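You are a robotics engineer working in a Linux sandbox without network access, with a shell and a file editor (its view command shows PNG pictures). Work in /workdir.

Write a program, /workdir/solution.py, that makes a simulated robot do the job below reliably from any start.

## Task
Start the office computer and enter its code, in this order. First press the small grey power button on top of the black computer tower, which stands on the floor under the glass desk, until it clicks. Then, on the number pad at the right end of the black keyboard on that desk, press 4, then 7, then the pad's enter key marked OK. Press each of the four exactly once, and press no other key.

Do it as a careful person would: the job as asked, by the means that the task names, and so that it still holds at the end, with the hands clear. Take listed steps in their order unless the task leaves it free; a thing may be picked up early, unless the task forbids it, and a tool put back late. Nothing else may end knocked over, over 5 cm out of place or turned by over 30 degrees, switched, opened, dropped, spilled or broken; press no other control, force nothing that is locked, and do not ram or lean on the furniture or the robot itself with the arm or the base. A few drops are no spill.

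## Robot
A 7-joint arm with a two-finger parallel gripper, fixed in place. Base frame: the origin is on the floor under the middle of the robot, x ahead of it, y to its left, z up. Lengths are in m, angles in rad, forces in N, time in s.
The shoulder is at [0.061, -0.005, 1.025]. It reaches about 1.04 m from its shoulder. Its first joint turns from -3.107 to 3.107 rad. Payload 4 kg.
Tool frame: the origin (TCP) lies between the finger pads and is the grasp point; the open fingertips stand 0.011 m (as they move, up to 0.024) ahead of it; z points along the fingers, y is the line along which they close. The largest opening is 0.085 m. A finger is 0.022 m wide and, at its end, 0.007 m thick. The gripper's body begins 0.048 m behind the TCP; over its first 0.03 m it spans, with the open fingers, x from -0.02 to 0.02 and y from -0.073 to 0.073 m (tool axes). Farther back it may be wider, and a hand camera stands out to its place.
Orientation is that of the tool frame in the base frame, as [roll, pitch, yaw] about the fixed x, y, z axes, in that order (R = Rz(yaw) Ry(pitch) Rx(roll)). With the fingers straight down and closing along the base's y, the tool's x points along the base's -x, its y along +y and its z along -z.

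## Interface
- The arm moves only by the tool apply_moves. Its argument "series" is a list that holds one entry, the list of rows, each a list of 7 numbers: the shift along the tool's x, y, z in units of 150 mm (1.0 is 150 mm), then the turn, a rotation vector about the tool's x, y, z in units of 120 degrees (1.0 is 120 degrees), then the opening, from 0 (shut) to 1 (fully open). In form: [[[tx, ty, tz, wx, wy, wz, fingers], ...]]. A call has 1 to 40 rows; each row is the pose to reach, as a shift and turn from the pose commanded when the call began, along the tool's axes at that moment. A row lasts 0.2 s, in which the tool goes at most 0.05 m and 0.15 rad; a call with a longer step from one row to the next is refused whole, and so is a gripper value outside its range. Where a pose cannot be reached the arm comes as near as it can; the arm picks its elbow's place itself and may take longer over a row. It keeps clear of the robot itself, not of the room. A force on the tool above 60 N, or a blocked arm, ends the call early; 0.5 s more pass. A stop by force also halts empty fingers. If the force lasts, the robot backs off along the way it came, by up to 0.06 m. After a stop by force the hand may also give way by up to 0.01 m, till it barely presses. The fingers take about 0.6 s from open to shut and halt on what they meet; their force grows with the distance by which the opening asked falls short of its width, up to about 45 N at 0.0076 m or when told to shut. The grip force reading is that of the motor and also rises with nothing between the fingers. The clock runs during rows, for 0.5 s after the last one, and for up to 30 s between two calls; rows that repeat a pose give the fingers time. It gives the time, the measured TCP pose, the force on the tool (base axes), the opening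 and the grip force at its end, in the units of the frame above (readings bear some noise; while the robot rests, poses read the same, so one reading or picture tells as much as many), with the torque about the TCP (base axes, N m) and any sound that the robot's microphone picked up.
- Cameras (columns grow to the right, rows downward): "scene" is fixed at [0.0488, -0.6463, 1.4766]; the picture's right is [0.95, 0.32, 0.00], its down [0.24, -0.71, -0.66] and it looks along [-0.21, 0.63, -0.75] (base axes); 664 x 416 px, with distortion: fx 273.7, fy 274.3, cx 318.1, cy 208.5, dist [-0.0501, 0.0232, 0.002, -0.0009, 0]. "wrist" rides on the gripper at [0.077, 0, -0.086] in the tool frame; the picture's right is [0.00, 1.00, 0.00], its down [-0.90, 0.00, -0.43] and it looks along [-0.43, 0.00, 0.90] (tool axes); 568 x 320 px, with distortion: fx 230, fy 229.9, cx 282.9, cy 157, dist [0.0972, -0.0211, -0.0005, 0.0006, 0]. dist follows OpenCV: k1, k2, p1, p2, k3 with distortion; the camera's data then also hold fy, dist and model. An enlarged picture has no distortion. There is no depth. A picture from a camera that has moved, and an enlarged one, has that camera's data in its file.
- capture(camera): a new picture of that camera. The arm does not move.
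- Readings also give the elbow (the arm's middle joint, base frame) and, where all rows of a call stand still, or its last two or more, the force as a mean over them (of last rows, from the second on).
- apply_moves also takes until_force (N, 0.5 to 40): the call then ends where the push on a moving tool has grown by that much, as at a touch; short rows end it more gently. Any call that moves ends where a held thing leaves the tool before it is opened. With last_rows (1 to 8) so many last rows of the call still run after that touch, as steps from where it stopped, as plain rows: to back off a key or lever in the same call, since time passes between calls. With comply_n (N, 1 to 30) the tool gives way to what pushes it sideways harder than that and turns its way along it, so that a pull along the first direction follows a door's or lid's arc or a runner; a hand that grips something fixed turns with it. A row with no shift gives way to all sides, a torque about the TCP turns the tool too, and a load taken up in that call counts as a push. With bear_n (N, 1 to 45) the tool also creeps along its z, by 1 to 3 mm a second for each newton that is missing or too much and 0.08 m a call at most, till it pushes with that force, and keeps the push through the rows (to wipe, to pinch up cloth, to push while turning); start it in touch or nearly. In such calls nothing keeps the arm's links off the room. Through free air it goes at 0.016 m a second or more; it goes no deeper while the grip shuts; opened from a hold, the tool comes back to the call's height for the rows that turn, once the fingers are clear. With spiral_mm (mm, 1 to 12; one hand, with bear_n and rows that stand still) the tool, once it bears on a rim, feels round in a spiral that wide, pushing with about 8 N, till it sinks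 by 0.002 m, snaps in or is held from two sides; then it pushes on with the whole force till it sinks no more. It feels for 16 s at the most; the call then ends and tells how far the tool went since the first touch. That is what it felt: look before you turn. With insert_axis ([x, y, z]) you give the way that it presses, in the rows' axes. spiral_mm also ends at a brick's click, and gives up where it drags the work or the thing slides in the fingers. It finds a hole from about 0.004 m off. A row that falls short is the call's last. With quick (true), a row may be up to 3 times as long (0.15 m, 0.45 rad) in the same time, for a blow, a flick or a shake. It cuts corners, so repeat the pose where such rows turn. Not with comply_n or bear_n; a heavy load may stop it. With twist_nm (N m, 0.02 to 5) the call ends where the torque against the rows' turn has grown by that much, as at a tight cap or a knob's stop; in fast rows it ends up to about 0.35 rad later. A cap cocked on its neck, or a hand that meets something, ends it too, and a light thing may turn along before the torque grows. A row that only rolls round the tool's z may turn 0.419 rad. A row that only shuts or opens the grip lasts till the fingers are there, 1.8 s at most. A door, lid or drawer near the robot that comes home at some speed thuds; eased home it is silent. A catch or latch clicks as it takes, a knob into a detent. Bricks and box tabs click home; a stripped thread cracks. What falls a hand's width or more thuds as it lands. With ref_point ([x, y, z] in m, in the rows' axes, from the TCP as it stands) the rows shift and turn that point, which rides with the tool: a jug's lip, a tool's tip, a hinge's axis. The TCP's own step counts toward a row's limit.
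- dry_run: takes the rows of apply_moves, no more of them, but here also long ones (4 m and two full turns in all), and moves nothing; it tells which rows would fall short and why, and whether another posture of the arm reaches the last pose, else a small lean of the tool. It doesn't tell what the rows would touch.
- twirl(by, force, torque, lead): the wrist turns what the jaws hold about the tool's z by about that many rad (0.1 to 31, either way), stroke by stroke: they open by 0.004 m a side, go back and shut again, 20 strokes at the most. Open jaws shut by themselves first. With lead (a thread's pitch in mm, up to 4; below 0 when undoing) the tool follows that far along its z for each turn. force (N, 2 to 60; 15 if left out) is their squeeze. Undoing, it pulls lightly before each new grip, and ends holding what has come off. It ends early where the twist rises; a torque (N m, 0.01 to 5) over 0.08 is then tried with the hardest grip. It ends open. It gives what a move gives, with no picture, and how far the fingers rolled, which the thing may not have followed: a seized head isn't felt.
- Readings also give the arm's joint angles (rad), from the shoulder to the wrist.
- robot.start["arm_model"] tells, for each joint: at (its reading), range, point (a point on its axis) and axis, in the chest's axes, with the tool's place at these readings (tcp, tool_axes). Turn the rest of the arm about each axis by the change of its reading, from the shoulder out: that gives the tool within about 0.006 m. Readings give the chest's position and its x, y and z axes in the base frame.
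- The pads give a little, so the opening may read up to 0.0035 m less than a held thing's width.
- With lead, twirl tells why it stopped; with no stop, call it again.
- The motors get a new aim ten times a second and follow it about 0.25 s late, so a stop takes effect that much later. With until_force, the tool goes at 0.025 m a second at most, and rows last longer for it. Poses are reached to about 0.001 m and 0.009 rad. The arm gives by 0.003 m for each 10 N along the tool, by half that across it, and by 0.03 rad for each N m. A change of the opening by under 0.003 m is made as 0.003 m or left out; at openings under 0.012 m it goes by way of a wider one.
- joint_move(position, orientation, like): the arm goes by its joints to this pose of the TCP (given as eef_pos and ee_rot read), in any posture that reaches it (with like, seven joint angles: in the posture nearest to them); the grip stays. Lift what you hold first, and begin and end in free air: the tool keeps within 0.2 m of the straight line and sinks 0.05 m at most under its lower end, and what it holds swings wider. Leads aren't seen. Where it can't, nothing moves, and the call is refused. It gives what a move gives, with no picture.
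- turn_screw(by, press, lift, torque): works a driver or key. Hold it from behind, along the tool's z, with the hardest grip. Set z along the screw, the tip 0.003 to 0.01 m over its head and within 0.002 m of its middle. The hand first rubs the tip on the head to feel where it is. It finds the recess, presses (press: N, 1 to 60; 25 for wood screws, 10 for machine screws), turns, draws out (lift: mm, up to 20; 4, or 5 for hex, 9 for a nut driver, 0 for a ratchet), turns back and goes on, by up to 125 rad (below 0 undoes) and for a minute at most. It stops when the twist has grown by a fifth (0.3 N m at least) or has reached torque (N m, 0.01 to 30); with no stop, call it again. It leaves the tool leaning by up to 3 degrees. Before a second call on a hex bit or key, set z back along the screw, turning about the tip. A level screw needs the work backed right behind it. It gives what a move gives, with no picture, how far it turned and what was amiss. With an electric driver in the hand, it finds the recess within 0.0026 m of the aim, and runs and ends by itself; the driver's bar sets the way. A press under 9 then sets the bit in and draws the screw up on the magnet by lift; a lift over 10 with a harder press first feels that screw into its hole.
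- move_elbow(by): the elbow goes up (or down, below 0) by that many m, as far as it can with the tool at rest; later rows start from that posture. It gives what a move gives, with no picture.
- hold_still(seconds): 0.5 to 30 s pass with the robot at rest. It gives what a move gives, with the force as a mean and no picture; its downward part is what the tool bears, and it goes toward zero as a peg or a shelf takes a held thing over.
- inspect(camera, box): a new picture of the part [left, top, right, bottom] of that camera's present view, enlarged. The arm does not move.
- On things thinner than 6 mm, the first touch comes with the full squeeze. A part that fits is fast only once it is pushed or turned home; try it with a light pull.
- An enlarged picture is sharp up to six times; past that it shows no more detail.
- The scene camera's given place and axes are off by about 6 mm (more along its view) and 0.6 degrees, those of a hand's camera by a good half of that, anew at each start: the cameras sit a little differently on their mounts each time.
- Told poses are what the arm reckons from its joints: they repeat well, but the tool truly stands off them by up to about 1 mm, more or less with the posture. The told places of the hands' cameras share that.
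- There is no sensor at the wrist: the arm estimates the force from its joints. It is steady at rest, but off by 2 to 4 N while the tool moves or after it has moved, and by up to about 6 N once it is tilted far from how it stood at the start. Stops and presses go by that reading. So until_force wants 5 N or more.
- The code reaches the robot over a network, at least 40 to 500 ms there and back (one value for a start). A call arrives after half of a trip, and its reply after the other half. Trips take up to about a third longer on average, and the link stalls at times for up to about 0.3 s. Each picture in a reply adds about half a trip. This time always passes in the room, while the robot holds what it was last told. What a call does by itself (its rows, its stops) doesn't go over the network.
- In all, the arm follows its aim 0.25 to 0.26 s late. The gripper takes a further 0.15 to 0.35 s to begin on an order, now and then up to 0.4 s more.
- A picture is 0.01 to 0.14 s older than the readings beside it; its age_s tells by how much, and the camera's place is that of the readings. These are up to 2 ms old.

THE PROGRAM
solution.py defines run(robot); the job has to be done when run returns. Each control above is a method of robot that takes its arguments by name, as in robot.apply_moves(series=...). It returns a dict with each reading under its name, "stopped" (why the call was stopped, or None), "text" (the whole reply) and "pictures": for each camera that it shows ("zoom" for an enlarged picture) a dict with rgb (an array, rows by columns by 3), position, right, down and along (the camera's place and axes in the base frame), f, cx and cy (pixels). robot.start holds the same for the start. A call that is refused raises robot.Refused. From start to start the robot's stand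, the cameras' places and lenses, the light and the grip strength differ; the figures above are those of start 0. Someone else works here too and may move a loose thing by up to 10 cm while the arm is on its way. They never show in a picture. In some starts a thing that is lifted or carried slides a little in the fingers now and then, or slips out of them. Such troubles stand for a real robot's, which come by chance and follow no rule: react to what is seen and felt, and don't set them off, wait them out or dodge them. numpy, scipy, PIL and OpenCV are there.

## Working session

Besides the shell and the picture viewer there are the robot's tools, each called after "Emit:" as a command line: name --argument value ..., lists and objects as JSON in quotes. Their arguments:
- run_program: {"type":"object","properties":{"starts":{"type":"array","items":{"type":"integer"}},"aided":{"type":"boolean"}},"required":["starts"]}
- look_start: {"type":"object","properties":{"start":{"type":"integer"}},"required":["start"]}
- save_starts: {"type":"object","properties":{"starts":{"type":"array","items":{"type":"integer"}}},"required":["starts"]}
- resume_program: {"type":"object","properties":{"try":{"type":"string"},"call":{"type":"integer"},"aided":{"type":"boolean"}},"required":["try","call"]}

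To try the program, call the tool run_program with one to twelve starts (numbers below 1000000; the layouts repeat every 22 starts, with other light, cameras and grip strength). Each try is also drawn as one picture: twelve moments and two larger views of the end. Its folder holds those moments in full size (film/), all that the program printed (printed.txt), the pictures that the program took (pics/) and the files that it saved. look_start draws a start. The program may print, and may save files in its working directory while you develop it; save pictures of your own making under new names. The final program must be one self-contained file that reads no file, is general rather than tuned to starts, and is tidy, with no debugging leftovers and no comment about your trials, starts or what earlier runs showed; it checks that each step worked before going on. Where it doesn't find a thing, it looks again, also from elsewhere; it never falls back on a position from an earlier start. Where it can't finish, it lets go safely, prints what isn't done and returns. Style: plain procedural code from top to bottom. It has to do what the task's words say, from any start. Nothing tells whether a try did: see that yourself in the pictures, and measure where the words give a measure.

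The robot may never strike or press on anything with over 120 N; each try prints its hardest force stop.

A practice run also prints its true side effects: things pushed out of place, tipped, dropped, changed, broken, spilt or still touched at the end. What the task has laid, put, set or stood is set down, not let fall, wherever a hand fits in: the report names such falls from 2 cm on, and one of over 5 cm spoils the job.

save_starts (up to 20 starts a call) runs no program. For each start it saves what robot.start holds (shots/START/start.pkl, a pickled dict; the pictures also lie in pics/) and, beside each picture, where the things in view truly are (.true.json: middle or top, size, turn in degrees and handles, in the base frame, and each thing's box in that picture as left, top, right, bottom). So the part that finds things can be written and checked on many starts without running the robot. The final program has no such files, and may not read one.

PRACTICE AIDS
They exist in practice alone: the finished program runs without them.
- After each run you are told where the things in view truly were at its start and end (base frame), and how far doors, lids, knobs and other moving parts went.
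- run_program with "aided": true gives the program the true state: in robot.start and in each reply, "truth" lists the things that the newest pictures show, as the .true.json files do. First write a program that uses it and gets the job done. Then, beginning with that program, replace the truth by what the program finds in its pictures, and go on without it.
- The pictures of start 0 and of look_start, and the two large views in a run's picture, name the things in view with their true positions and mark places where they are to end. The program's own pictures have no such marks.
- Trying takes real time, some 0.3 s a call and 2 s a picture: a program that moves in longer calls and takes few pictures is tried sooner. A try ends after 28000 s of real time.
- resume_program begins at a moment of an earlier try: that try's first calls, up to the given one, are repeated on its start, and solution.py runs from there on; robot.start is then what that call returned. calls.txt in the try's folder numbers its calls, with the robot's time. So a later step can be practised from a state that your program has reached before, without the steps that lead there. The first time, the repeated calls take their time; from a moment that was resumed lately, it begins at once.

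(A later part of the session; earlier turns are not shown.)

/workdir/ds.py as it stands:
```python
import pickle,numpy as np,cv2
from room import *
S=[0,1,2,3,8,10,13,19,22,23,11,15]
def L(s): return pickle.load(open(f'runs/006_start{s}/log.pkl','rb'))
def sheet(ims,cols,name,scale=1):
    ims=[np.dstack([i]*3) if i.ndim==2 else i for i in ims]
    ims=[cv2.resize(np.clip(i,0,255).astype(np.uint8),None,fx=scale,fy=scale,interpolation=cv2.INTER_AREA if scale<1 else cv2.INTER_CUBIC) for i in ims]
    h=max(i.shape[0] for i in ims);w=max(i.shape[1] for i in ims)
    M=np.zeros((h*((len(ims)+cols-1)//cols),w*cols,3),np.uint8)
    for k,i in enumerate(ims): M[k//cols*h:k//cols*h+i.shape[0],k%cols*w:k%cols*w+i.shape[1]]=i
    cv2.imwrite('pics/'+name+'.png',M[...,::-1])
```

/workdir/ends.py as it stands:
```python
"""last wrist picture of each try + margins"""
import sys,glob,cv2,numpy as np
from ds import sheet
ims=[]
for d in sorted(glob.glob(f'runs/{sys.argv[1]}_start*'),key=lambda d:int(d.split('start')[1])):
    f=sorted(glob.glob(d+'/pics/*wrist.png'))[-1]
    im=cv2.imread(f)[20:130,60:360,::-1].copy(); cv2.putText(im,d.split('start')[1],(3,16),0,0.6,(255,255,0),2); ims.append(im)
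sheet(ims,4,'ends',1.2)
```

Emit:
run_program --starts '[25,26,30]'

```text
start 25: the program ran to its end; ended at 189 s after 90 calls; force stops 0; side effects: none; picture: runs/013_start25/film.png
truly, at the start (base frame, m): keypad four key middle [0.74, 0.22, 0.768], slid to -0.0 (shut 0.0, open 0.002); keypad seven key middle [0.755, 0.235, 0.768], slid to -0.0 (shut 0.0, open 0.002); payment slip middle [0.807, 0.032, 0.75], its own corners [[0.676, 0.037, 0.75], [0.812, -0.099, 0.751], [0.938, 0.027, 0.75], [0.802, 0.163, 0.75]], 100% lying open; keypad zero key middle [0.71, 0.192, 0.768], slid to -0.0 (shut 0.0, open 0.002); keypad two key middle [0.738, 0.193, 0.768], slid to -0.0 (shut 0.0, open 0.002); keypad one key middle [0.725, 0.206, 0.768], slid to -0.0 (shut 0.0, open 0.002); keypad five key middle [0.753, 0.207, 0.768], slid to -0.0 (shut 0.0, open 0.002); keypad eight key middle [0.768, 0.221, 0.768], slid to -0.0 (shut 0.0, open 0.002); wide return key middle [0.668, 0.295, 0.768], slid to -0.0 (shut 0.0, open 0.002)
truly, at the end (base frame, m): keypad four key middle [0.74, 0.22, 0.768], slid to -0.0 (shut 0.0, open 0.002); keypad seven key middle [0.755, 0.235, 0.768], slid to -0.0 (shut 0.0, open 0.002); keypad enter key middle [0.764, 0.166, 0.768], slid to -0.0 (shut 0.0, open 0.002); keyboard middle [0.643, 0.335, 0.76], turned -46.0 degrees; keyboard cord middle [0.614, 0.618, 0.753]; charging lead middle [0.519, 0.687, 0.753]; wide return key middle [0.668, 0.295, 0.768], slid to -0.0 (shut 0.0, open 0.002); receipt form middle [0.764, 0.426, 0.808], its own corners [[0.759, 0.544, 0.833], [0.65, 0.455, 0.783], [0.769, 0.308, 0.783], [0.879, 0.396, 0.833]], 97% lying open; usb hub middle [0.684, 0.616, 0.759],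 turned -65.0 degrees; monitor middle [0.689, 0.813, 0.918], turned -47.0 degrees; laptop stand middle [0.82, 0.427, 0.808], turned -51.0 degrees
truly, parts that move: keypad four key slides from 0 (shut) to 2 (open) mm: -0 at the start, -0 to 2 on the way, -0 at the end; keypad seven key slides from 0 (shut) to 2 (open) mm: -0 at the start, -0 to 2 on the way, -0 at the end; keypad zero key slides from 0 (shut) to 2 (open) mm: -0 at the start, -0 to -0 on the way, -0 at the end; keypad two key slides from 0 (shut) to 2 (open) mm: -0 at the start, -0 to -0 on the way, -0 at the end; keypad one key slides from 0 (shut) to 2 (open) mm: -0 at the start, -0 to -0 on the way, -0 at the end; keypad five key slides from 0 (shut) to 2 (open) mm: -0 at the start, -0 to -0 on the way, -0 at the end; keypad eight key slides from 0 (shut) to 2 (open) mm: -0 at the start, -0 to -0 on the way, -0 at the end; wide return key slides from 0 (shut) to 2 (open) mm: -0 at the start, -0 to -0 on the way, -0 at the end
  edge 824.0 [0.701 0.713 0.   ] 0.503
  edge 949.5 [0.707 0.707 0.   ] 0.223
  edge 1171.0 [0.707 0.707 0.   ] 0.623
desk [0.347 0.353 0.74 ] [0.707 0.707 0.   ]
  locate 0.93 [0.2423 0.5894 0.3733]
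  lane 0.86
  lane 0.83
  locate 0.97 [ 0.0246 -0.0042  0.0088]
  locate 0.96 [0.251  0.5849 0.3732]
  tip [-2.2  4.2  2.6]
  locate 0.96 [0.2521 0.5857 0.3722]
push click [0.4, -2.0, 12.7] [0.2485 0.5893 0.3724]
  screen 2144
  locate 0.86 [0.7553 0.1916 0.7692]
  locate 0.89 [0.7549 0.1903 0.7688]
  read [(0.76, '1'), (0.84, '4')]
  same 0.93 [-0. -0.  0.]
push click [-0.8, 1.6, 7.9] [0.7406 0.2216 0.7685]
  screen 1194
  locate 0.86 [0.7554 0.1916 0.7696]
  locate 0.89 [0.755  0.1904 0.7688]
  read [(0.71, '2'), (0.96, '7')]
  same 0.91 [-0. -0.  0.]
push click [-1.6, 1.0, 7.7] [0.7554 0.2361 0.7683]
  screen 1102
  locate 0.86 [0.7553 0.1918 0.7697]
  locate 0.89 [0.7549 0.1904 0.7691]
  read [(0.5, '4'), (0.98, 'OK')]
  same 0.92 [-0.  0. -0.]
push click [-2.1, 0.6, 8.7] [0.7649 0.1669 0.7684]
  screen 1095
Pressed the power button, 4, 7 and OK; the screen answered each.

start 26: the program ran to its end; ended at 217 s after 90 calls; force stops 0; side effects: none; picture: runs/013_start26/film.png
truly, at the start (base frame, m): computer power key middle [0.64, 0.29, 0.373], slid to -0.0 (shut 0.0, open 0.002); keypad four key middle [0.729, -0.318, 0.768], slid to -0.0 (shut 0.0, open 0.002); keypad seven key middle [0.749, -0.318, 0.768], slid to -0.0 (shut 0.0, open 0.002); keypad enter key middle [0.707, -0.374, 0.768], slid to -0.0 (shut 0.0, open 0.002); wide return key middle [0.731, -0.215, 0.768], slid to -0.0 (shut 0.0, open 0.002); keyboard middle [0.741, -0.168, 0.76], turned -91.0 degrees; keypad zero key middle [0.688, -0.317, 0.768], slid to -0.0 (shut 0.0, open 0.002); number row nine key middle [0.773, -0.134, 0.768], slid to -0.0 (shut 0.0, open 0.002); number row zero key middle [0.773, -0.152, 0.768], slid to -0.0 (shut 0.0, open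 0.002); number row eight key middle [0.773, -0.115, 0.768], slid to -0.0 (shut 0.0, open 0.002); keypad one key middle [0.708, -0.318, 0.768], slid to -0.0 (shut 0.0, open 0.002); number row seven key middle [0.774, -0.096, 0.768], slid to -0.0 (shut 0.0, open 0.002); number row six key middle [0.774, -0.077, 0.768], slid to -0.0 (shut 0.0, open 0.002); number row five key middle [0.774, -0.059, 0.768], slid to -0.0 (shut 0.0, open 0.002); keypad two key middle [0.708, -0.336, 0.768], slid to -0.0 (shut 0.0, open 0.002); number row four key middle [0.775, -0.04, 0.768], slid to -0.0 (shut 0.0, open 0.002)
truly, at the end (base frame, m): computer power key middle [0.64, 0.29, 0.373], slid to -0.0 (shut 0.0, open 0.002); keypad four key middle [0.729, -0.318, 0.768], slid to -0.0 (shut 0.0, open 0.002); keypad seven key middle [0.749, -0.318, 0.768], slid to -0.0 (shut 0.0, open 0.002); keypad enter key middle [0.707, -0.374, 0.768], slid to -0.0 (shut 0.0, open 0.002); number row two key middle [0.775, -0.003, 0.768], slid to -0.0 (shut 0.0, open 0.002); number row three key middle [0.775, -0.021, 0.768], slid to -0.0 (shut 0.0, open 0.002); number row one key middle [0.776, 0.016, 0.768], slid to -0.0 (shut 0.0, open 0.002); number row four key middle [0.775, -0.04, 0.768], slid to -0.0 (shut 0.0, open 0.002); number row five key middle [0.774, -0.059, 0.768], slid to -0.0 (shut 0.0, open 0.002); number row six key middle [0.774, -0.077, 0.768], slid to -0.0 (shut 0.0, open 0.002); number row seven key middle [0.774, -0.096, 0.768], slid to -0.0 (shut 0.0, open 0.002); number row eight key middle [0.773, -0.115, 0.768], slid to -0.0 (shut 0.0, open 0.002); number row nine key middle [0.773, -0.134, 0.768], slid to -0.0 (shut 0.0, open 0.002); number row zero key middle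 [0.773, -0.152, 0.768], slid to -0.0 (shut 0.0, open 0.002); keyboard middle [0.741, -0.168, 0.76], turned -91.0 degrees; wide return key middle [0.731, -0.215, 0.768], slid to -0.0 (shut 0.0, open 0.002)
truly, parts that move: computer power key slides from 0 (shut) to 2 (open) mm: -0 at the start, -0 to 2 on the way, -0 at the end; keypad four key slides from 0 (shut) to 2 (open) mm: -0 at the start, -0 to 2 on the way, -0 at the end; keypad seven key slides from 0 (shut) to 2 (open) mm: -0 at the start, -0 to 2 on the way, -0 at the end; keypad enter key slides from 0 (shut) to 2 (open) mm: -0 at the start, -0 to 2 on the way, -0 at the end; wide return key slides from 0 (shut) to 2 (open) mm: -0 at the start, -0 to -0 on the way, -0 at the end; keypad zero key slides from 0 (shut) to 2 (open) mm: -0 at the start, -0 to -0 on the way, -0 at the end; number row nine key slides from 0 (shut) to 2 (open) mm: -0 at the start, -0 to -0 on the way, -0 at the end; number row zero key slides from 0 (shut) to 2 (open) mm: -0 at the start, -0 to -0 on the way, -0 at the end
  edge 1289.0 [ 1.    -0.009  0.   ] 0.368
  edge 1066.0 [ 1.    -0.009  0.   ] 0.193
  edge 1472.0 [ 1.    -0.009  0.   ] 0.588
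desk [ 0.545 -0.005  0.736] [ 1.    -0.009  0.   ]
  locate 0.94 [0.646  0.2878 0.3672]
  lane 0.87
  lane 0.86
  locate 0.98 [0.0296 0.0021 0.0074]
  locate 0.92 [0.6416 0.2912 0.3647]
  tip [-3.6 -2.1  7.6]
  locate 0.92 [0.6443 0.2916 0.3653]
push click [-6.2, -2.5, 14.1] [0.6419 0.2901 0.372 ]
  screen 1693
  locate 0.84 [ 0.7174 -0.3433  0.7622]
  locate 0.82 [ 0.7188 -0.3437  0.7615]
  read [(0.74, '1'), (0.82, '4')]
  same 0.90 [0. 1. 0.]
push click [-3.2, 2.6, 7.8] [ 0.7301 -0.3182  0.768 ]
  screen 1434
  locate 0.84 [ 0.7173 -0.3434  0.7619]
  locate 0.82 [ 0.7186 -0.3436  0.7617]
  read [(0.68, '2'), (0.94, '7')]
  same 0.91 [ 0.  1. -0.]
push click [-4.2, 1.9, 8.2] [ 0.7503 -0.3189  0.7681]
  screen 1210
  locate 0.84 [ 0.7176 -0.3428  0.7617]
  locate 0.82 [ 0.7189 -0.3435  0.7615]
  read [(0.43, '4'), (0.95, 'OK')]
  same 0.91 [-0.  0. -0.]
push click [-2.8, 2.4, 6.5] [ 0.7088 -0.3734  0.7681]
  screen 1426
Pressed the power button, 4, 7 and OK; the screen answered each.

start 30: the program ran to its end; ended at 195 s after 90 calls; force stops 0; side effects: none; picture: runs/013_start30/film.png
truly, at the start (base frame, m): computer power key middle [0.54, 0.34, 0.373], slid to -0.0 (shut 0.0, open 0.002); keypad four key middle [0.629, -0.268, 0.768], slid to -0.0 (shut 0.0, open 0.002); keypad seven key middle [0.649, -0.268, 0.768], slid to -0.0 (shut 0.0, open 0.002); keypad enter key middle [0.607, -0.324, 0.768], slid to -0.0 (shut 0.0, open 0.002); wide return key middle [0.631, -0.165, 0.768], slid to -0.0 (shut 0.0, open 0.002); keypad zero key middle [0.588, -0.267, 0.768], slid to -0.0 (shut 0.0, open 0.002); keypad one key middle [0.608, -0.267, 0.768], slid to -0.0 (shut 0.0, open 0.002); keypad two key middle [0.608, -0.286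, 0.768], slid to -0.0 (shut 0.0, open 0.002); keyboard middle [0.641, -0.118, 0.76], turned -91.0 degrees; keypad five key middle [0.628, -0.287, 0.768], slid to -0.0 (shut 0.0, open 0.002); keypad three key middle [0.608, -0.305, 0.768], slid to -0.0 (shut 0.0, open 0.002); keypad clear key middle [0.587, -0.323, 0.768], slid to -0.0 (shut 0.0, open 0.002); keypad six key middle [0.628, -0.305, 0.768], slid to -0.0 (shut 0.0, open 0.002); keypad eight key middle [0.649, -0.287, 0.768], slid to -0.0 (shut 0.0, open 0.002); number row zero key middle [0.673, -0.102, 0.768], slid to -0.0 (shut 0.0, open 0.002); number row nine key middle [0.673, -0.083, 0.768], slid to -0.0 (shut 0.0, open 0.002)
truly, at the end (base frame, m): computer power key middle [0.54, 0.34, 0.373], slid to -0.0 (shut 0.0, open 0.002); keypad four key middle [0.629, -0.268, 0.768], slid to -0.0 (shut 0.0, open 0.002); keypad seven key middle [0.649, -0.268, 0.768], slid to -0.0 (shut 0.0, open 0.002); keypad enter key middle [0.607, -0.324, 0.768], slid to -0.0 (shut 0.0, open 0.002); number row five key middle [0.674, -0.009, 0.768], slid to -0.0 (shut 0.0, open 0.002); number row four key middle [0.675, 0.01, 0.768], slid to -0.0 (shut 0.0, open 0.002); number row three key middle [0.675, 0.029, 0.768], slid to -0.0 (shut 0.0, open 0.002); number row seven key middle [0.674, -0.046, 0.768], slid to -0.0 (shut 0.0, open 0.002); number row two key middle [0.675, 0.047, 0.768], slid to -0.0 (shut 0.0, open 0.002); number row one key middle [0.676, 0.066, 0.768], slid to -0.0 (shut 0.0, open 0.002); keyboard middle [0.641, -0.118, 0.76], turned -91.0 degrees; wide return key middle [0.631, -0.165, 0.768], slid to -0.0 (shut 0.0, open 0.002); receipt form middle [0.791, -0.14, 0.808], its own corners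 [[0.872, -0.053, 0.833], [0.731, -0.038, 0.783], [0.711, -0.227, 0.783], [0.852, -0.242, 0.833]], 97% lying open; laptop stand middle [0.832, -0.178, 0.808], turned -96.0 degrees; keypad zero key middle [0.588, -0.267, 0.768], slid to -0.0 (shut 0.0, open 0.002); keypad one key middle [0.608, -0.267, 0.768], slid to -0.0 (shut 0.0, open 0.002)
truly, parts that move: computer power key slides from 0 (shut) to 2 (open) mm: -0 at the start, -0 to 2 on the way, -0 at the end; keypad four key slides from 0 (shut) to 2 (open) mm: -0 at the start, -0 to 2 on the way, -0 at the end; keypad seven key slides from 0 (shut) to 2 (open) mm: -0 at the start, -0 to 2 on the way, -0 at the end; keypad enter key slides from 0 (shut) to 2 (open) mm: -0 at the start, -0 to 2 on the way, -0 at the end; wide return key slides from 0 (shut) to 2 (open) mm: -0 at the start, -0 to -0 on the way, -0 at the end; keypad zero key slides from 0 (shut) to 2 (open) mm: -0 at the start, -0 to -0 on the way, -0 at the end; keypad one key slides from 0 (shut) to 2 (open) mm: -0 at the start, -0 to -0 on the way, -0 at the end; keypad two key slides from 0 (shut) to 2 (open) mm: -0 at the start, -0 to -0 on the way, -0 at the end
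  edge 1103.0 [1. 0. 0.] 0.148
  edge 996.0 [1. 0. 0.] 0.163
  edge 1437.5 [ 1.    -0.009  0.   ] 0.568
desk [0.445 0.    0.744] [ 1.    -0.009  0.   ]
  locate 0.92 [0.54   0.3409 0.3802]
  lane 0.84
  lane 0.83
  locate 0.97 [0.0223 0.0001 0.0089]
  locate 0.96 [0.5393 0.3393 0.3735]
  tip [-2.1 -0.1  0.3]
  locate 0.95 [0.5406 0.3392 0.3724]
push click [-5.1, -3.3, 17.2] [0.5421 0.3388 0.3722]
  screen 2160
  locate 0.87 [ 0.6158 -0.2959  0.7703]
  locate 0.87 [ 0.6167 -0.2959  0.7696]
  read [(0.76, '1'), (0.85, '4')]
  same 0.91 [-0.  0. -0.]
push click [-3.1, 2.5, 13.4] [ 0.6296 -0.2677  0.7682]
  screen 1446
  locate 0.87 [ 0.6158 -0.2958  0.77  ]
  locate 0.87 [ 0.6167 -0.2958  0.7693]
  read [(0.73, '2'), (0.96, '7')]
  same 0.91 [0. 1. 0.]
push click [-3.0, 2.5, 12.7] [ 0.6501 -0.2687  0.7682]
  screen 1090
  locate 0.87 [ 0.6155 -0.2959  0.7701]
  locate 0.87 [ 0.6167 -0.2957  0.7694]
  read [(0.5, '4'), (0.96, 'OK')]
  same 0.93 [-0. -0.  0.]
push click [-2.9, 3.4, 13.6] [ 0.6081 -0.3239  0.7683]
  screen 1381
Pressed the power button, 4, 7 and OK; the screen answered each.
```

```bash
cd /workdir; python ends.py 013; awk '{if($4=="joint_move" && $2-p>5) printf "%s:%.1f ", $1, $2-p; p=$2} END{print ""}' runs/013_start2[56]/calls.txt
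```

```text
3:17.3 5:5.4 16:8.3 18:6.5 20:5.3 35:5.3 37:6.5 42:5.8 55:7.1 59:5.8 72:7.3 76:5.9 89:7.4 3:17.2 16:9.1 18:6.9 20:5.5 35:5.6 37:6.7 42:6.4 55:7.6 59:6.3 72:7.9 76:6.4 89:7.7 
```

View /workdir/pics/ends.png

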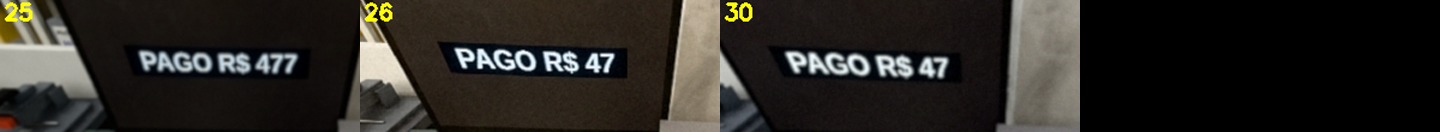

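View /workdir/runs/013_start25/film.png

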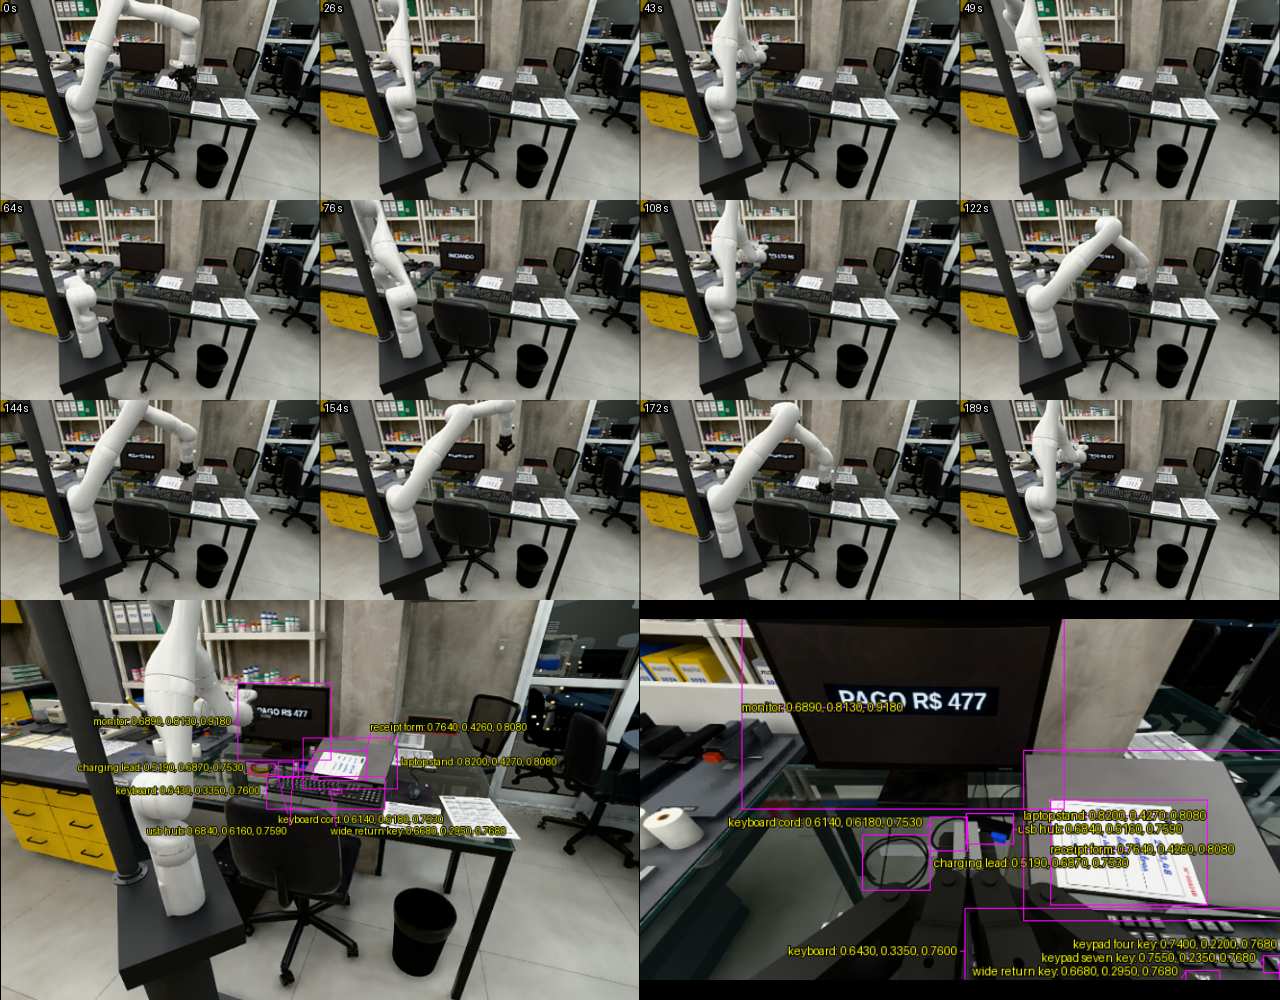

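```bash
cd /workdir && cat main.py
```

```text
"""Switch on the computer under the glass desk, then enter 4, 7, OK on the number pad.

Everything is found with the wrist camera and pressed with the lower edge of the shut fingertips.
After each press the monitor has to show a change before the next one follows.
"""
from itertools import product

import cv2
import numpy as np
from scipy.ndimage import map_coordinates
from scipy.optimize import least_squares
from scipy.spatial.transform import Rotation

CODE = ("4", "7", "OK")
AHEAD = np.array([1.0, 0.0, 0.0])
UP = np.array([0.0, 0.0, 1.0])

TIP = np.array([-0.011, 0.0, 0.024])        # lower edge of the shut fingertips, tool frame
TIP_TOP = np.array([0.011, 0.0, 0.022])     # their upper edge, which the camera sees
CAMERA = np.array([0.077, 0.0, -0.086])     # wrist camera, tool frame
CAMERA_TILT = 25.5                          # hand tilt at which that camera looks straight down

LOOKOUT = 1.09                              # a height well above desks and chairs
STATIONS = (0.25, -0.25, 0.0, 0.5, -0.5)    # viewpoints along the desk, to the robot's left
HOVER = 0.01                                # gap under the fingertips before a press
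STROKE = 0.009                              # key travel plus the arm's give under a firm press
BOOT_TIME = 20                              # s left to the computer once its screen is lit
TRIES = 3

FINE = 10                                   # pixels per mm of the drawn patterns
KEY_ROWS = (("0", "", "", "C"), ("1", "2", "3", "OK"), ("4", "5", "6", ""), ("7", "8", "9", ""))
KEY_PITCH = (18.67, 20.5)                   # mm across and along the number pad
DIGIT_SIZE = (6.8, 9.2)                     # mm
LABEL_SIZES = {"1": (4.5, 9.2), "C": (8.7, 9.3), "OK": (10.1, 5.0)}


# Moving

def turned(direction, degrees):
    return Rotation.from_euler("z", degrees, degrees=True).apply(direction)


def hand_axes(heading, tilt):
    """Tool axes with the fingers leaning toward heading and the camera on that side."""
    sin, cos = np.sin(np.radians(tilt)), np.cos(np.radians(tilt))
    x, z = heading * cos + UP * sin, heading * sin - UP * cos
    return np.column_stack([x, np.cross(z, x), z])


def tool_pose(reading):
    return np.array(reading["eef_pos"]), Rotation.from_euler("xyz", reading["ee_rot"]).as_matrix()


def posture(robot, tcp, axes, swing):
    """Joint angles for a tool pose: elbow up, swung aside by swing, wrist least twisted."""
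    model = robot.start["arm_model"]
    goal = tcp - robot.start["chest position"]
    low, high = np.array(model["range"]).T

    def misfit(angles):
        place, turn = np.array(model["tcp"]), np.array(model["tool_axes"]).T
        for joint in reversed(range(len(angles))):
            change = angles[joint] - model["at"][joint]
            step = Rotation.from_rotvec(np.array(model["axis"][joint]) * change).as_matrix()
            place = step @ (place - model["point"][joint]) + model["point"][joint]
            turn = step @ turn
        twist = Rotation.from_matrix(turn @ axes.T).as_rotvec()
        return np.r_[100 * (place - goal), 30 * twist, angles[2] - swing]

    bearing = np.arctan2(goal[1], goal[0])
    fits = [least_squares(misfit, [bearing, 0.8, swing, 1.6, 0.0, bend, roll],
                          bounds=(low + 0.05, high - 0.05), max_nfev=60)
            for bend, roll in ((0.8, 0.0), (-0.8, 0.0), (0.8, 2.5), (0.8, -2.5))]
    return min(fits, key=lambda fit: 100 * fit.cost + abs(fit.x[4])).x


def try_move(robot, place, axes, point=TIP, swing=0.0):
    """Bring a point of the tool to place. Gives the reading, or None if the arm has no way."""
    tcp = place - axes @ point
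    orientation = Rotation.from_matrix(axes).as_euler("xyz").tolist()
    for extra in (0.0, -0.2, 0.2):
        angles = posture(robot, tcp, axes, swing + extra).tolist()
        try:
            reading = robot.joint_move(position=tcp.tolist(), orientation=orientation, like=angles)
        except robot.Refused:
            print("refused", np.round(place, 3), extra)  #DBG
            continue
        if reading["stopped"] or np.linalg.norm(tool_pose(reading)[0] - tcp) > 0.005:
            raise RuntimeError("the arm was held up on its way")
        return reading
    return None


def move(robot, place, axes, point=TIP, swing=0.0):
    reading = try_move(robot, place, axes, point, swing)
    if reading is None:
        raise RuntimeError("a pose is out of the arm's reach")
    return reading


def upright_rows(axes, heights):
    """Rows that take the shut hand straight up or down through heights."""
    return [[*(axes.T @ UP * height / 0.15).tolist(), 0, 0, 0, 0] for height in heights]


def rise(robot):
    """Lift the hand straight up into free air and shut the fingers."""
    tcp, axes = tool_pose(robot.hold_still(seconds=0.5))
    lift = max(LOOKOUT - tcp[2], 0.0)
    heights = np.minimum(np.arange(0.03, lift + 0.2, 0.03), lift)
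    reading = robot.apply_moves(series=[upright_rows(axes, heights)])
    if reading["stopped"] or reading["gripper_width"] > 0.005:
        raise RuntimeError("the hand could not be lifted and shut")


def push(robot, axes):
    """From the hover, push straight down and back off. Tells whether it clicked.

    The stroke goes well past the switching point and is deepened without easing off,
    so that a key cannot switch twice.
    """
    for depth in (HOVER + STROKE, 0.004, 0.004):
        reading = robot.apply_moves(series=[upright_rows(axes, -depth * np.arange(1, 5) / 4)])
        print("push", reading.get("heard"), reading["ft_force"], np.round(tool_pose(reading)[0] + axes @ TIP, 4))  #DBG
        clicked = "click" in str(reading.get("heard"))
        if clicked or reading["stopped"] or reading["ft_force"][2] > 25:
            break
    robot.apply_moves(series=[upright_rows(axes, [0.02, 0.04])])
    return clicked


# Seeing

def capture(robot):
    return robot.capture(camera="wrist")["pictures"]["wrist"]


def pixels(picture, points):
    """Columns and rows at which points of the base frame show in a picture."""
    rays = points - picture["position"]
    depth = np.maximum(rays @ picture["along"], 1e-3)
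    x, y = rays @ picture["right"] / depth, rays @ picture["down"] / depth
    k1, k2 = picture.get("dist", (0.0, 0.0))[:2]
    spread = np.minimum(x * x + y * y, 2.5)
    focal = picture["f"] * (1 + k1 * spread + k2 * spread ** 2)
    return picture["cx"] + focal * x, picture["cy"] + focal * y


def zoom(robot, picture, point, factor):
    """Enlarge the part of the present view, shown by picture, that lies round a point."""
    full = np.array(picture["rgb"].shape[1::-1])
    size = full / factor
    corner = np.clip(pixels(picture, point) - size / 2, 0, full - size)
    box = [int(limit) for limit in (*corner, *(corner + size))]
    return robot.inspect(camera="wrist", box=box)["pictures"]["zoom"]


def plane(middle, ahead, shape, step):
    """A level grid of points round middle, laid out like a picture whose top is ahead."""
    rows, columns = (step * (np.arange(count) - (count - 1) / 2) for count in shape)
    return middle + columns[:, None] * np.cross(ahead, UP) - rows[:, None, None] * ahead


def grey(picture):
    return picture["rgb"].mean(axis=2)


def sample(picture, image, points):
    """The values that an image made from picture has at points; 0 outside of it."""
    return map_coordinates(image, pixels(picture, points)[::-1], order=1)


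def evened(image):
    """An image as a unit vector without its mean; the product of two is their likeness."""
    image = image - image.mean()
    return image.ravel() / (np.linalg.norm(image) + 1e-6)


def shrunk(pattern, step):
    """A drawn pattern as a camera would show it with pixels of step metres."""
    scale = 1 / (1000 * step * FINE)
    small = cv2.resize(pattern, None, fx=scale, fy=scale, interpolation=cv2.INTER_AREA)
    return cv2.GaussianBlur(small, (0, 0), 0.8)


def best_match(picture, image, template, points):
    """Where on a grid of points the image is most like a template: likeness and middle."""
    grain = 8 * (np.indices(points.shape[:2]).sum(axis=0) % 2)  # keeps blank areas from matching
    view = np.float32(sample(picture, image, points) + grain)
    scores = cv2.matchTemplate(view, np.float32(template), cv2.TM_CCOEFF_NORMED)
    _, score, _, (left, top) = cv2.minMaxLoc(scores)
    return score, points[top:top + template.shape[0], left:left + template.shape[1]].mean(axis=(0, 1))


def locate(picture, pattern, heights, aheads):
    """Find a level pattern in an enlarged picture: its likeness, middle and direction.

    All given heights and directions are tried, and the best match is then fitted freely.
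    The pattern's size in the picture tells its height.
    """
    image = grey(picture)
    step = len(pattern) / FINE / 1000 / 50
    coarse, fine = shrunk(pattern, step), shrunk(pattern, step / 3)
    x = (image.shape[1] / 2 - picture["cx"]) / picture["f"]
    y = (image.shape[0] / 2 - picture["cy"]) / picture["f"]
    ray = picture["along"] + x * picture["right"] + y * picture["down"]
    matches = []
    for height, ahead in product(heights, aheads):
        depth = (height - picture["position"][2]) / ray[2]
        side = int(1.2 * depth * image.shape[1] / picture["f"] / step)
        points = plane(picture["position"] + depth * ray, ahead, (side, side), step)
        matches.append((*best_match(picture, image, coarse, points), ahead))
    _, middle, ahead = max(matches, key=lambda match: match[0])

    def misfit(change):
        points = plane(middle + change[:3] / 1000, turned(ahead, change[3]), fine.shape, step / 3)
        return evened(sample(picture, image, points)) - evened(fine)

    fit = least_squares(misfit, np.zeros(4), max_nfev=40)
    print("  locate %.2f" % (1 - fit.cost), np.round(middle + fit.x[:3] / 1000, 4))  #DBG
    return 1 - fit.cost, middle + fit.x[:3] / 1000, turned(ahead, fit.x[3])


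# What the things look like; millimetres from a pattern's middle, x to the right and y upward

def blank(width, height, level=0.0):
    return np.full((height * FINE, width * FINE), level, np.float32)


def box(canvas, x, y, width, height):
    """The part of a canvas that a box covers."""
    left = round(canvas.shape[1] / 2 + (x - width / 2) * FINE)
    top = round(canvas.shape[0] / 2 - (y + height / 2) * FINE)
    return canvas[top:top + round(height * FINE), left:left + round(width * FINE)]


def write(area, text):
    """Fill an area with bold white text."""
    ink = np.zeros((200, 400), np.uint8)
    cv2.putText(ink, text, (30, 150), cv2.FONT_HERSHEY_SIMPLEX, 4, 255, 20)
    left, top, width, height = cv2.boundingRect(ink)
    letters = cv2.resize(ink[top:top + height, left:left + width], area.shape[::-1])
    area[:] = np.maximum(area, letters / 255)


def finger_pattern():
    """The shut fingertips against the floor: black flanks, grey pads, a dark slit."""
    canvas = blank(36, 40, 1.0)
    box(canvas, 0, -14.65, 23.5, 10.7)[:] = 0.0
    box(canvas, 0, -10, 11.3, 20)[:] = 0.4
    box(canvas, 0, -10, 1.6, 20)[:] = 0.0
    return canvas


def button_pattern():
    canvas = blank(40, 40)
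    box(canvas, 0, 0, 19.5, 19.5)[:] = 0.25
    write(box(canvas, 0, 0, 14, 7), "ON")
    return canvas


def label_pattern(label):
    canvas = blank(14, 14, 0.15)
    if label:
        write(box(canvas, 0, 0, *LABEL_SIZES.get(label, DIGIT_SIZE)), label)
    return canvas


def key_layout():
    """Each key of the number pad's lower four rows, as label, x and y."""
    return [(label, (column - 1.5) * KEY_PITCH[0], (row - 1.5) * KEY_PITCH[1])
            for row, labels in enumerate(KEY_ROWS) for column, label in enumerate(labels)]


def keypad_pattern():
    canvas = blank(74, 82)
    for label, x, y in key_layout():
        box(canvas, x, y, 14, 14)[:] = label_pattern(label)
    return canvas


# The desk

def sight_edge(robot, viewpoint, facing, spread):
    """Look for the green edge of the glass top, within spread degrees of square to facing.

    Gives the direction across the edge and how far the sight line advances per metre of drop.
    """
    if not try_move(robot, viewpoint, hand_axes(-facing, 0), CAMERA):
        return None
    picture = capture(robot)
    rgb = cv2.GaussianBlur(np.float32(picture["rgb"]), (0, 0), 1.0)
    green = cv2.morphologyEx(rgb[..., 1] - rgb[..., 0], cv2.MORPH_TOPHAT, np.ones((9, 9), np.uint8))
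    points = plane(viewpoint - UP, facing, (500, 500), 0.005)
    rays = points[sample(picture, green, points) > 6] - viewpoint
    lines = []
    for angle in np.arange(-spread, spread + 0.1, 0.5):
        inward = turned(facing, angle)
        votes, limits = np.histogram(rays @ inward, bins=np.arange(-0.3, 1.2, 0.005))
        votes = np.convolve(votes, [0.5, 1, 1, 1, 0.5], "same")
        lines.append((votes.max(), inward, limits[votes.argmax()] + 0.0025))
    votes, inward, slope = max(lines, key=lambda line: line[0])
    print("  edge", votes, np.round(inward, 3), round(slope, 3))  #DBG
    return (inward, slope) if votes > 350 else None


def find_desk(robot):
    """The point of the desk top's front edge nearest to the robot, and the direction inward."""
    for bearing, side in product((0, 40, -40), STATIONS[:2]):
        facing = turned(AHEAD, bearing)
        viewpoint = 0.38 * facing + (LOOKOUT + 0.1) * UP
        first = sight_edge(robot, viewpoint, facing, 60)
        if not first:
            continue
        inward, slope = first
        rough = viewpoint @ inward + 0.4 * slope
        station = side * np.cross(UP, inward) + LOOKOUT * UP
        near = sight_edge(robot, station + (rough - 0.05) * inward, inward, 3)
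        far = near and sight_edge(robot, station + (rough - 0.19) * inward, inward, 3)
        if far and 0.25 < far[1] - near[1] < 0.7:
            drop = 0.14 / (far[1] - near[1])
            return (rough - 0.05 + drop * near[1]) * inward + (LOOKOUT - drop) * UP, far[0]
    raise RuntimeError("the glass desk was not found")


# The monitor

def look_at_screen(robot, edge, inward):
    """A picture of the back of the desk, where the monitor stands."""
    move(robot, edge + 0.08 * inward + 0.4 * UP, hand_axes(inward, 75), CAMERA)
    return capture(robot)


def press_took(before, after, clicked):
    """Tell from two pictures of the screen whether a press took; if not, it may be tried again."""
    x, y = np.meshgrid(np.arange(-0.9, 0.9, 0.004), np.arange(-0.55, 0.1, 0.004))
    rays = before["along"] + x[..., None] * before["right"] + y[..., None] * before["down"]
    points = before["position"] + 0.5 * rays
    then, now = (sample(picture, cv2.GaussianBlur(grey(picture), (0, 0), 1.0), points)
                 for picture in (before, after))
    changed = np.count_nonzero(np.abs(now - then) > 50) > 150
    print("  screen", np.count_nonzero(np.abs(now - then) > 50))  #DBG
    if clicked and not changed:
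        raise RuntimeError("there was a click, but the screen did not answer")
    return changed


# The power button

def find_button(robot, edge, inward):
    """Look under the desk from in front of it, at one station after another."""
    left = np.cross(UP, inward)
    for side in STATIONS:
        station = edge * [1, 1, 0] + side * left
        if not try_move(robot, station - 0.2 * inward + LOOKOUT * UP, hand_axes(-inward, 0), CAMERA):
            continue
        overview = capture(robot)
        for aside in (0.0, 0.3, -0.3):
            aim = station + aside * left + 0.07 * inward + edge[2] / 2 * UP
            score, button, _ = locate(zoom(robot, overview, aim, 4), button_pattern(),
                                      np.arange(0.15, edge[2] - 0.1, 0.05),
                                      [turned(inward, angle) for angle in (-15, 0, 15)])
            if score > 0.8:
                return button
    raise RuntimeError("the power button was not found")


def check_lane(robot, button, edge, inward):
    """Make sure that the hand can go down in front of the desk and reach in to the button.

    Gives the point on the floor where that way passes under the desk's edge.
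    """
    depth = (button - edge) @ inward
    if edge[2] - button[2] - depth < 0.2:
        raise RuntimeError("the power button lies too far under the desk")
    mouth = button * [1, 1, 0] - depth * inward
    floor = plane(mouth - 0.115 * inward, inward, (38, 36), 0.005)
    for side in (0.09, -0.09):
        viewpoint = mouth - 0.12 * inward + side * np.cross(UP, inward) + LOOKOUT * UP
        move(robot, viewpoint, hand_axes(-inward, 0), CAMERA)
        picture = capture(robot)
        darkest, brightest = np.percentile(sample(picture, grey(picture), floor), [5, 90])
        print("  lane %.2f" % (darkest / brightest))  #DBG
        if darkest < 0.4 * brightest:
            raise RuntimeError("something hides the floor on the way down to the tower")
    return mouth


def sight_tip(robot, reading):
    """TIP as the camera reckons it, or None. Aiming with it cancels the camera's mounting error."""
    tcp, axes = tool_pose(reading)
    picture = dict(zoom(robot, capture(robot), tcp + axes @ TIP_TOP, 3))
    lay = np.array([[0, 0, 1], [0, -1, 0], [1, 0, 0]])  # tool axes turned so the fingers lie level
    picture["position"] = picture["position"] - tcp
    for name in ("position", "right", "down", "along"):
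        picture[name] = lay @ axes.T @ picture[name]
    score, place, _ = locate(picture, finger_pattern(), TIP_TOP[0] + np.arange(-3, 4) * 0.003, [AHEAD])
    error = lay.T @ place - TIP_TOP
    return TIP + error if score > 0.88 and np.linalg.norm(error) < 0.02 else None


def sight_button(robot, guess, inward):
    """The power button's top as seen from close by, or None if it isn't near the guess."""
    picture = zoom(robot, capture(robot), guess, 3)
    score, button, _ = locate(picture, button_pattern(), guess[2] + np.arange(-4, 5) * 0.01,
                              [turned(inward, angle) for angle in (-15, 0, 15)])
    return button if score > 0.8 and np.linalg.norm(button - guess) < 0.04 else None


def press_button(robot, button, mouth, desk_height, inward):
    """Go down in front of the desk, press the button and come back up the same way.

    Gives the sighted fingertip and whether it clicked. Without a clear sight it doesn't press.
    """
    swing = 0.15 * np.sign(np.cross(inward, button)[2])  # elbow outward, away from the chair
    way = [(mouth - 0.15 * inward + (desk_height + 0.25) * UP, hand_axes(inward, 10), TIP, 0.0),
           (mouth - 0.16 * inward + desk_height * UP, hand_axes(inward, 18), TIP, 0.0),
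           (mouth - 0.15 * inward + (button[2] + 0.125) * UP, hand_axes(inward, 18), TIP, 0.7 * swing),
           (button - 0.14 * inward + 0.055 * UP, hand_axes(inward, 30), TIP, swing)]
    axes = hand_axes(inward, 45)
    passed = []
    try:
        for pose in way:
            reading = move(robot, *pose)
            passed.append(pose)
        tip, button = sight_tip(robot, reading), sight_button(robot, button, inward)
        if tip is None or button is None:
            return tip, False
        print("  tip", np.round(1000 * (tip - TIP), 1))  #DBG
        passed.append((button - 0.05 * inward + 0.035 * UP, axes, TIP, swing))
        move(robot, *passed[-1])
        button = sight_button(robot, button, inward)
        if button is None:
            return tip, False
        move(robot, button + HOVER * UP, axes, tip, swing)
        return tip, push(robot, axes)
    finally:
        for pose in reversed(passed):
            move(robot, *pose)


def start_computer(robot, edge, inward):
    """Press the power button once. Gives the sighted fingertip, for aiming at the keys."""
    for _ in range(TRIES):
        button = find_button(robot, edge, inward)
        mouth = check_lane(robot, button, edge, inward)
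        before = look_at_screen(robot, edge, inward)
        tip, clicked = press_button(robot, button, mouth, edge[2], inward)
        if press_took(before, look_at_screen(robot, edge, inward), clicked):
            return tip
    raise RuntimeError("the power button could not be pressed")


# The number pad

def find_keypad(robot, edge, inward):
    """Look down on the desk, at one station after another: the pad's middle and direction."""
    left = np.cross(UP, inward)
    for depth, side in product((0.13, 0.04), STATIONS):
        station = edge - side * left + depth * inward
        if not try_move(robot, station + 0.4 * UP, hand_axes(inward, CAMERA_TILT), CAMERA):
            continue
        overview = capture(robot)
        for aside in (0.0, 0.25, -0.25):
            picture = zoom(robot, overview, station + aside * left + 0.08 * inward, 2)
            score, middle, ahead = locate(picture, keypad_pattern(), edge[2] + np.arange(4) * 0.015,
                                          [turned(inward, angle) for angle in range(-30, 31, 5)])
            if score > 0.6:
                return middle, ahead
    raise RuntimeError("the number pad was not found")


def read_key(picture, key, ahead):
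    """The label that fits the key's top best."""
    step = 0.0004
    patterns = {label: shrunk(label_pattern(label), step) for label, _, _ in key_layout() if label}
    view = evened(sample(picture, grey(picture), plane(key, ahead, patterns["OK"].shape, step)))
    print("  read", sorted([(round(float(view @ evened(p)), 2), l) for l, p in patterns.items()])[-2:])  #DBG
    return max(patterns, key=lambda label: view @ evened(patterns[label]))


def has_stayed(before, after, middle, ahead):
    """Tell whether the keys round middle lie in the same place in two pictures."""
    keys = sample(before, grey(before), plane(middle, ahead, (36, 60), 0.001))
    score, place = best_match(after, grey(after), keys, plane(middle, ahead, (240, 260), 0.001))
    print("  same %.2f" % score, np.round(1000 * (place - middle), 1))  #DBG
    return score > 0.6 and np.linalg.norm(place - middle) < 0.003


def press_key(robot, label, middle, ahead, tip):
    """Take a close look at the pad and press one key. Tells whether it clicked.

    It doesn't press if the key's label can't be read or the keyboard moves in the meantime.
    """
    axes = hand_axes(ahead, CAMERA_TILT)
    for height in (0.3, 0.18):
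        move(robot, middle - 0.045 * ahead + height * UP, axes, CAMERA)
    overview = capture(robot)
    picture = zoom(robot, overview, middle, 2)
    score, middle, ahead = locate(picture, keypad_pattern(), middle[2] + np.arange(-3, 4) * 0.006,
                                  [turned(ahead, angle) for angle in (-4, 0, 4)])
    right = np.cross(ahead, UP)
    x, y = next((x, y) for name, x, y in key_layout() if name == label)
    key = middle + (x * right + y * ahead) / 1000
    if score < 0.72 or read_key(picture, key, ahead) != label:
        return False
    move(robot, key + HOVER * UP, axes, tip)
    beside_fingers = key - 0.05 * right + 0.012 * ahead
    return has_stayed(overview, capture(robot), beside_fingers, ahead) and push(robot, axes)


def enter_key(robot, label, tip, edge, inward):
    """Press one key of the number pad once, finding the pad anew for each try."""
    for _ in range(TRIES):
        before = look_at_screen(robot, edge, inward)
        middle, ahead = find_keypad(robot, edge, inward)
        try:
            clicked = press_key(robot, label, middle, ahead, tip)
        finally:
            rise(robot)
        if press_took(before, look_at_screen(robot, edge, inward), clicked):
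            return
    raise RuntimeError(f"key {label} could not be pressed")


def run(robot):
    todo = ["power button", *CODE]
    try:
        rise(robot)
        edge, inward = find_desk(robot)
        print("desk", np.round(edge, 3), np.round(inward, 3))  #DBG
        tip = start_computer(robot, edge, inward)
        todo.pop(0)
        robot.hold_still(seconds=BOOT_TIME)
        for label in CODE:
            enter_key(robot, label, tip, edge, inward)
            todo.pop(0)
    except (RuntimeError, robot.Refused) as reason:
        print(f"Stopped: {reason}. Not done: {', '.join(todo)}.")
    else:
        print("Pressed the power button, 4, 7 and OK; the screen answered each.")
```

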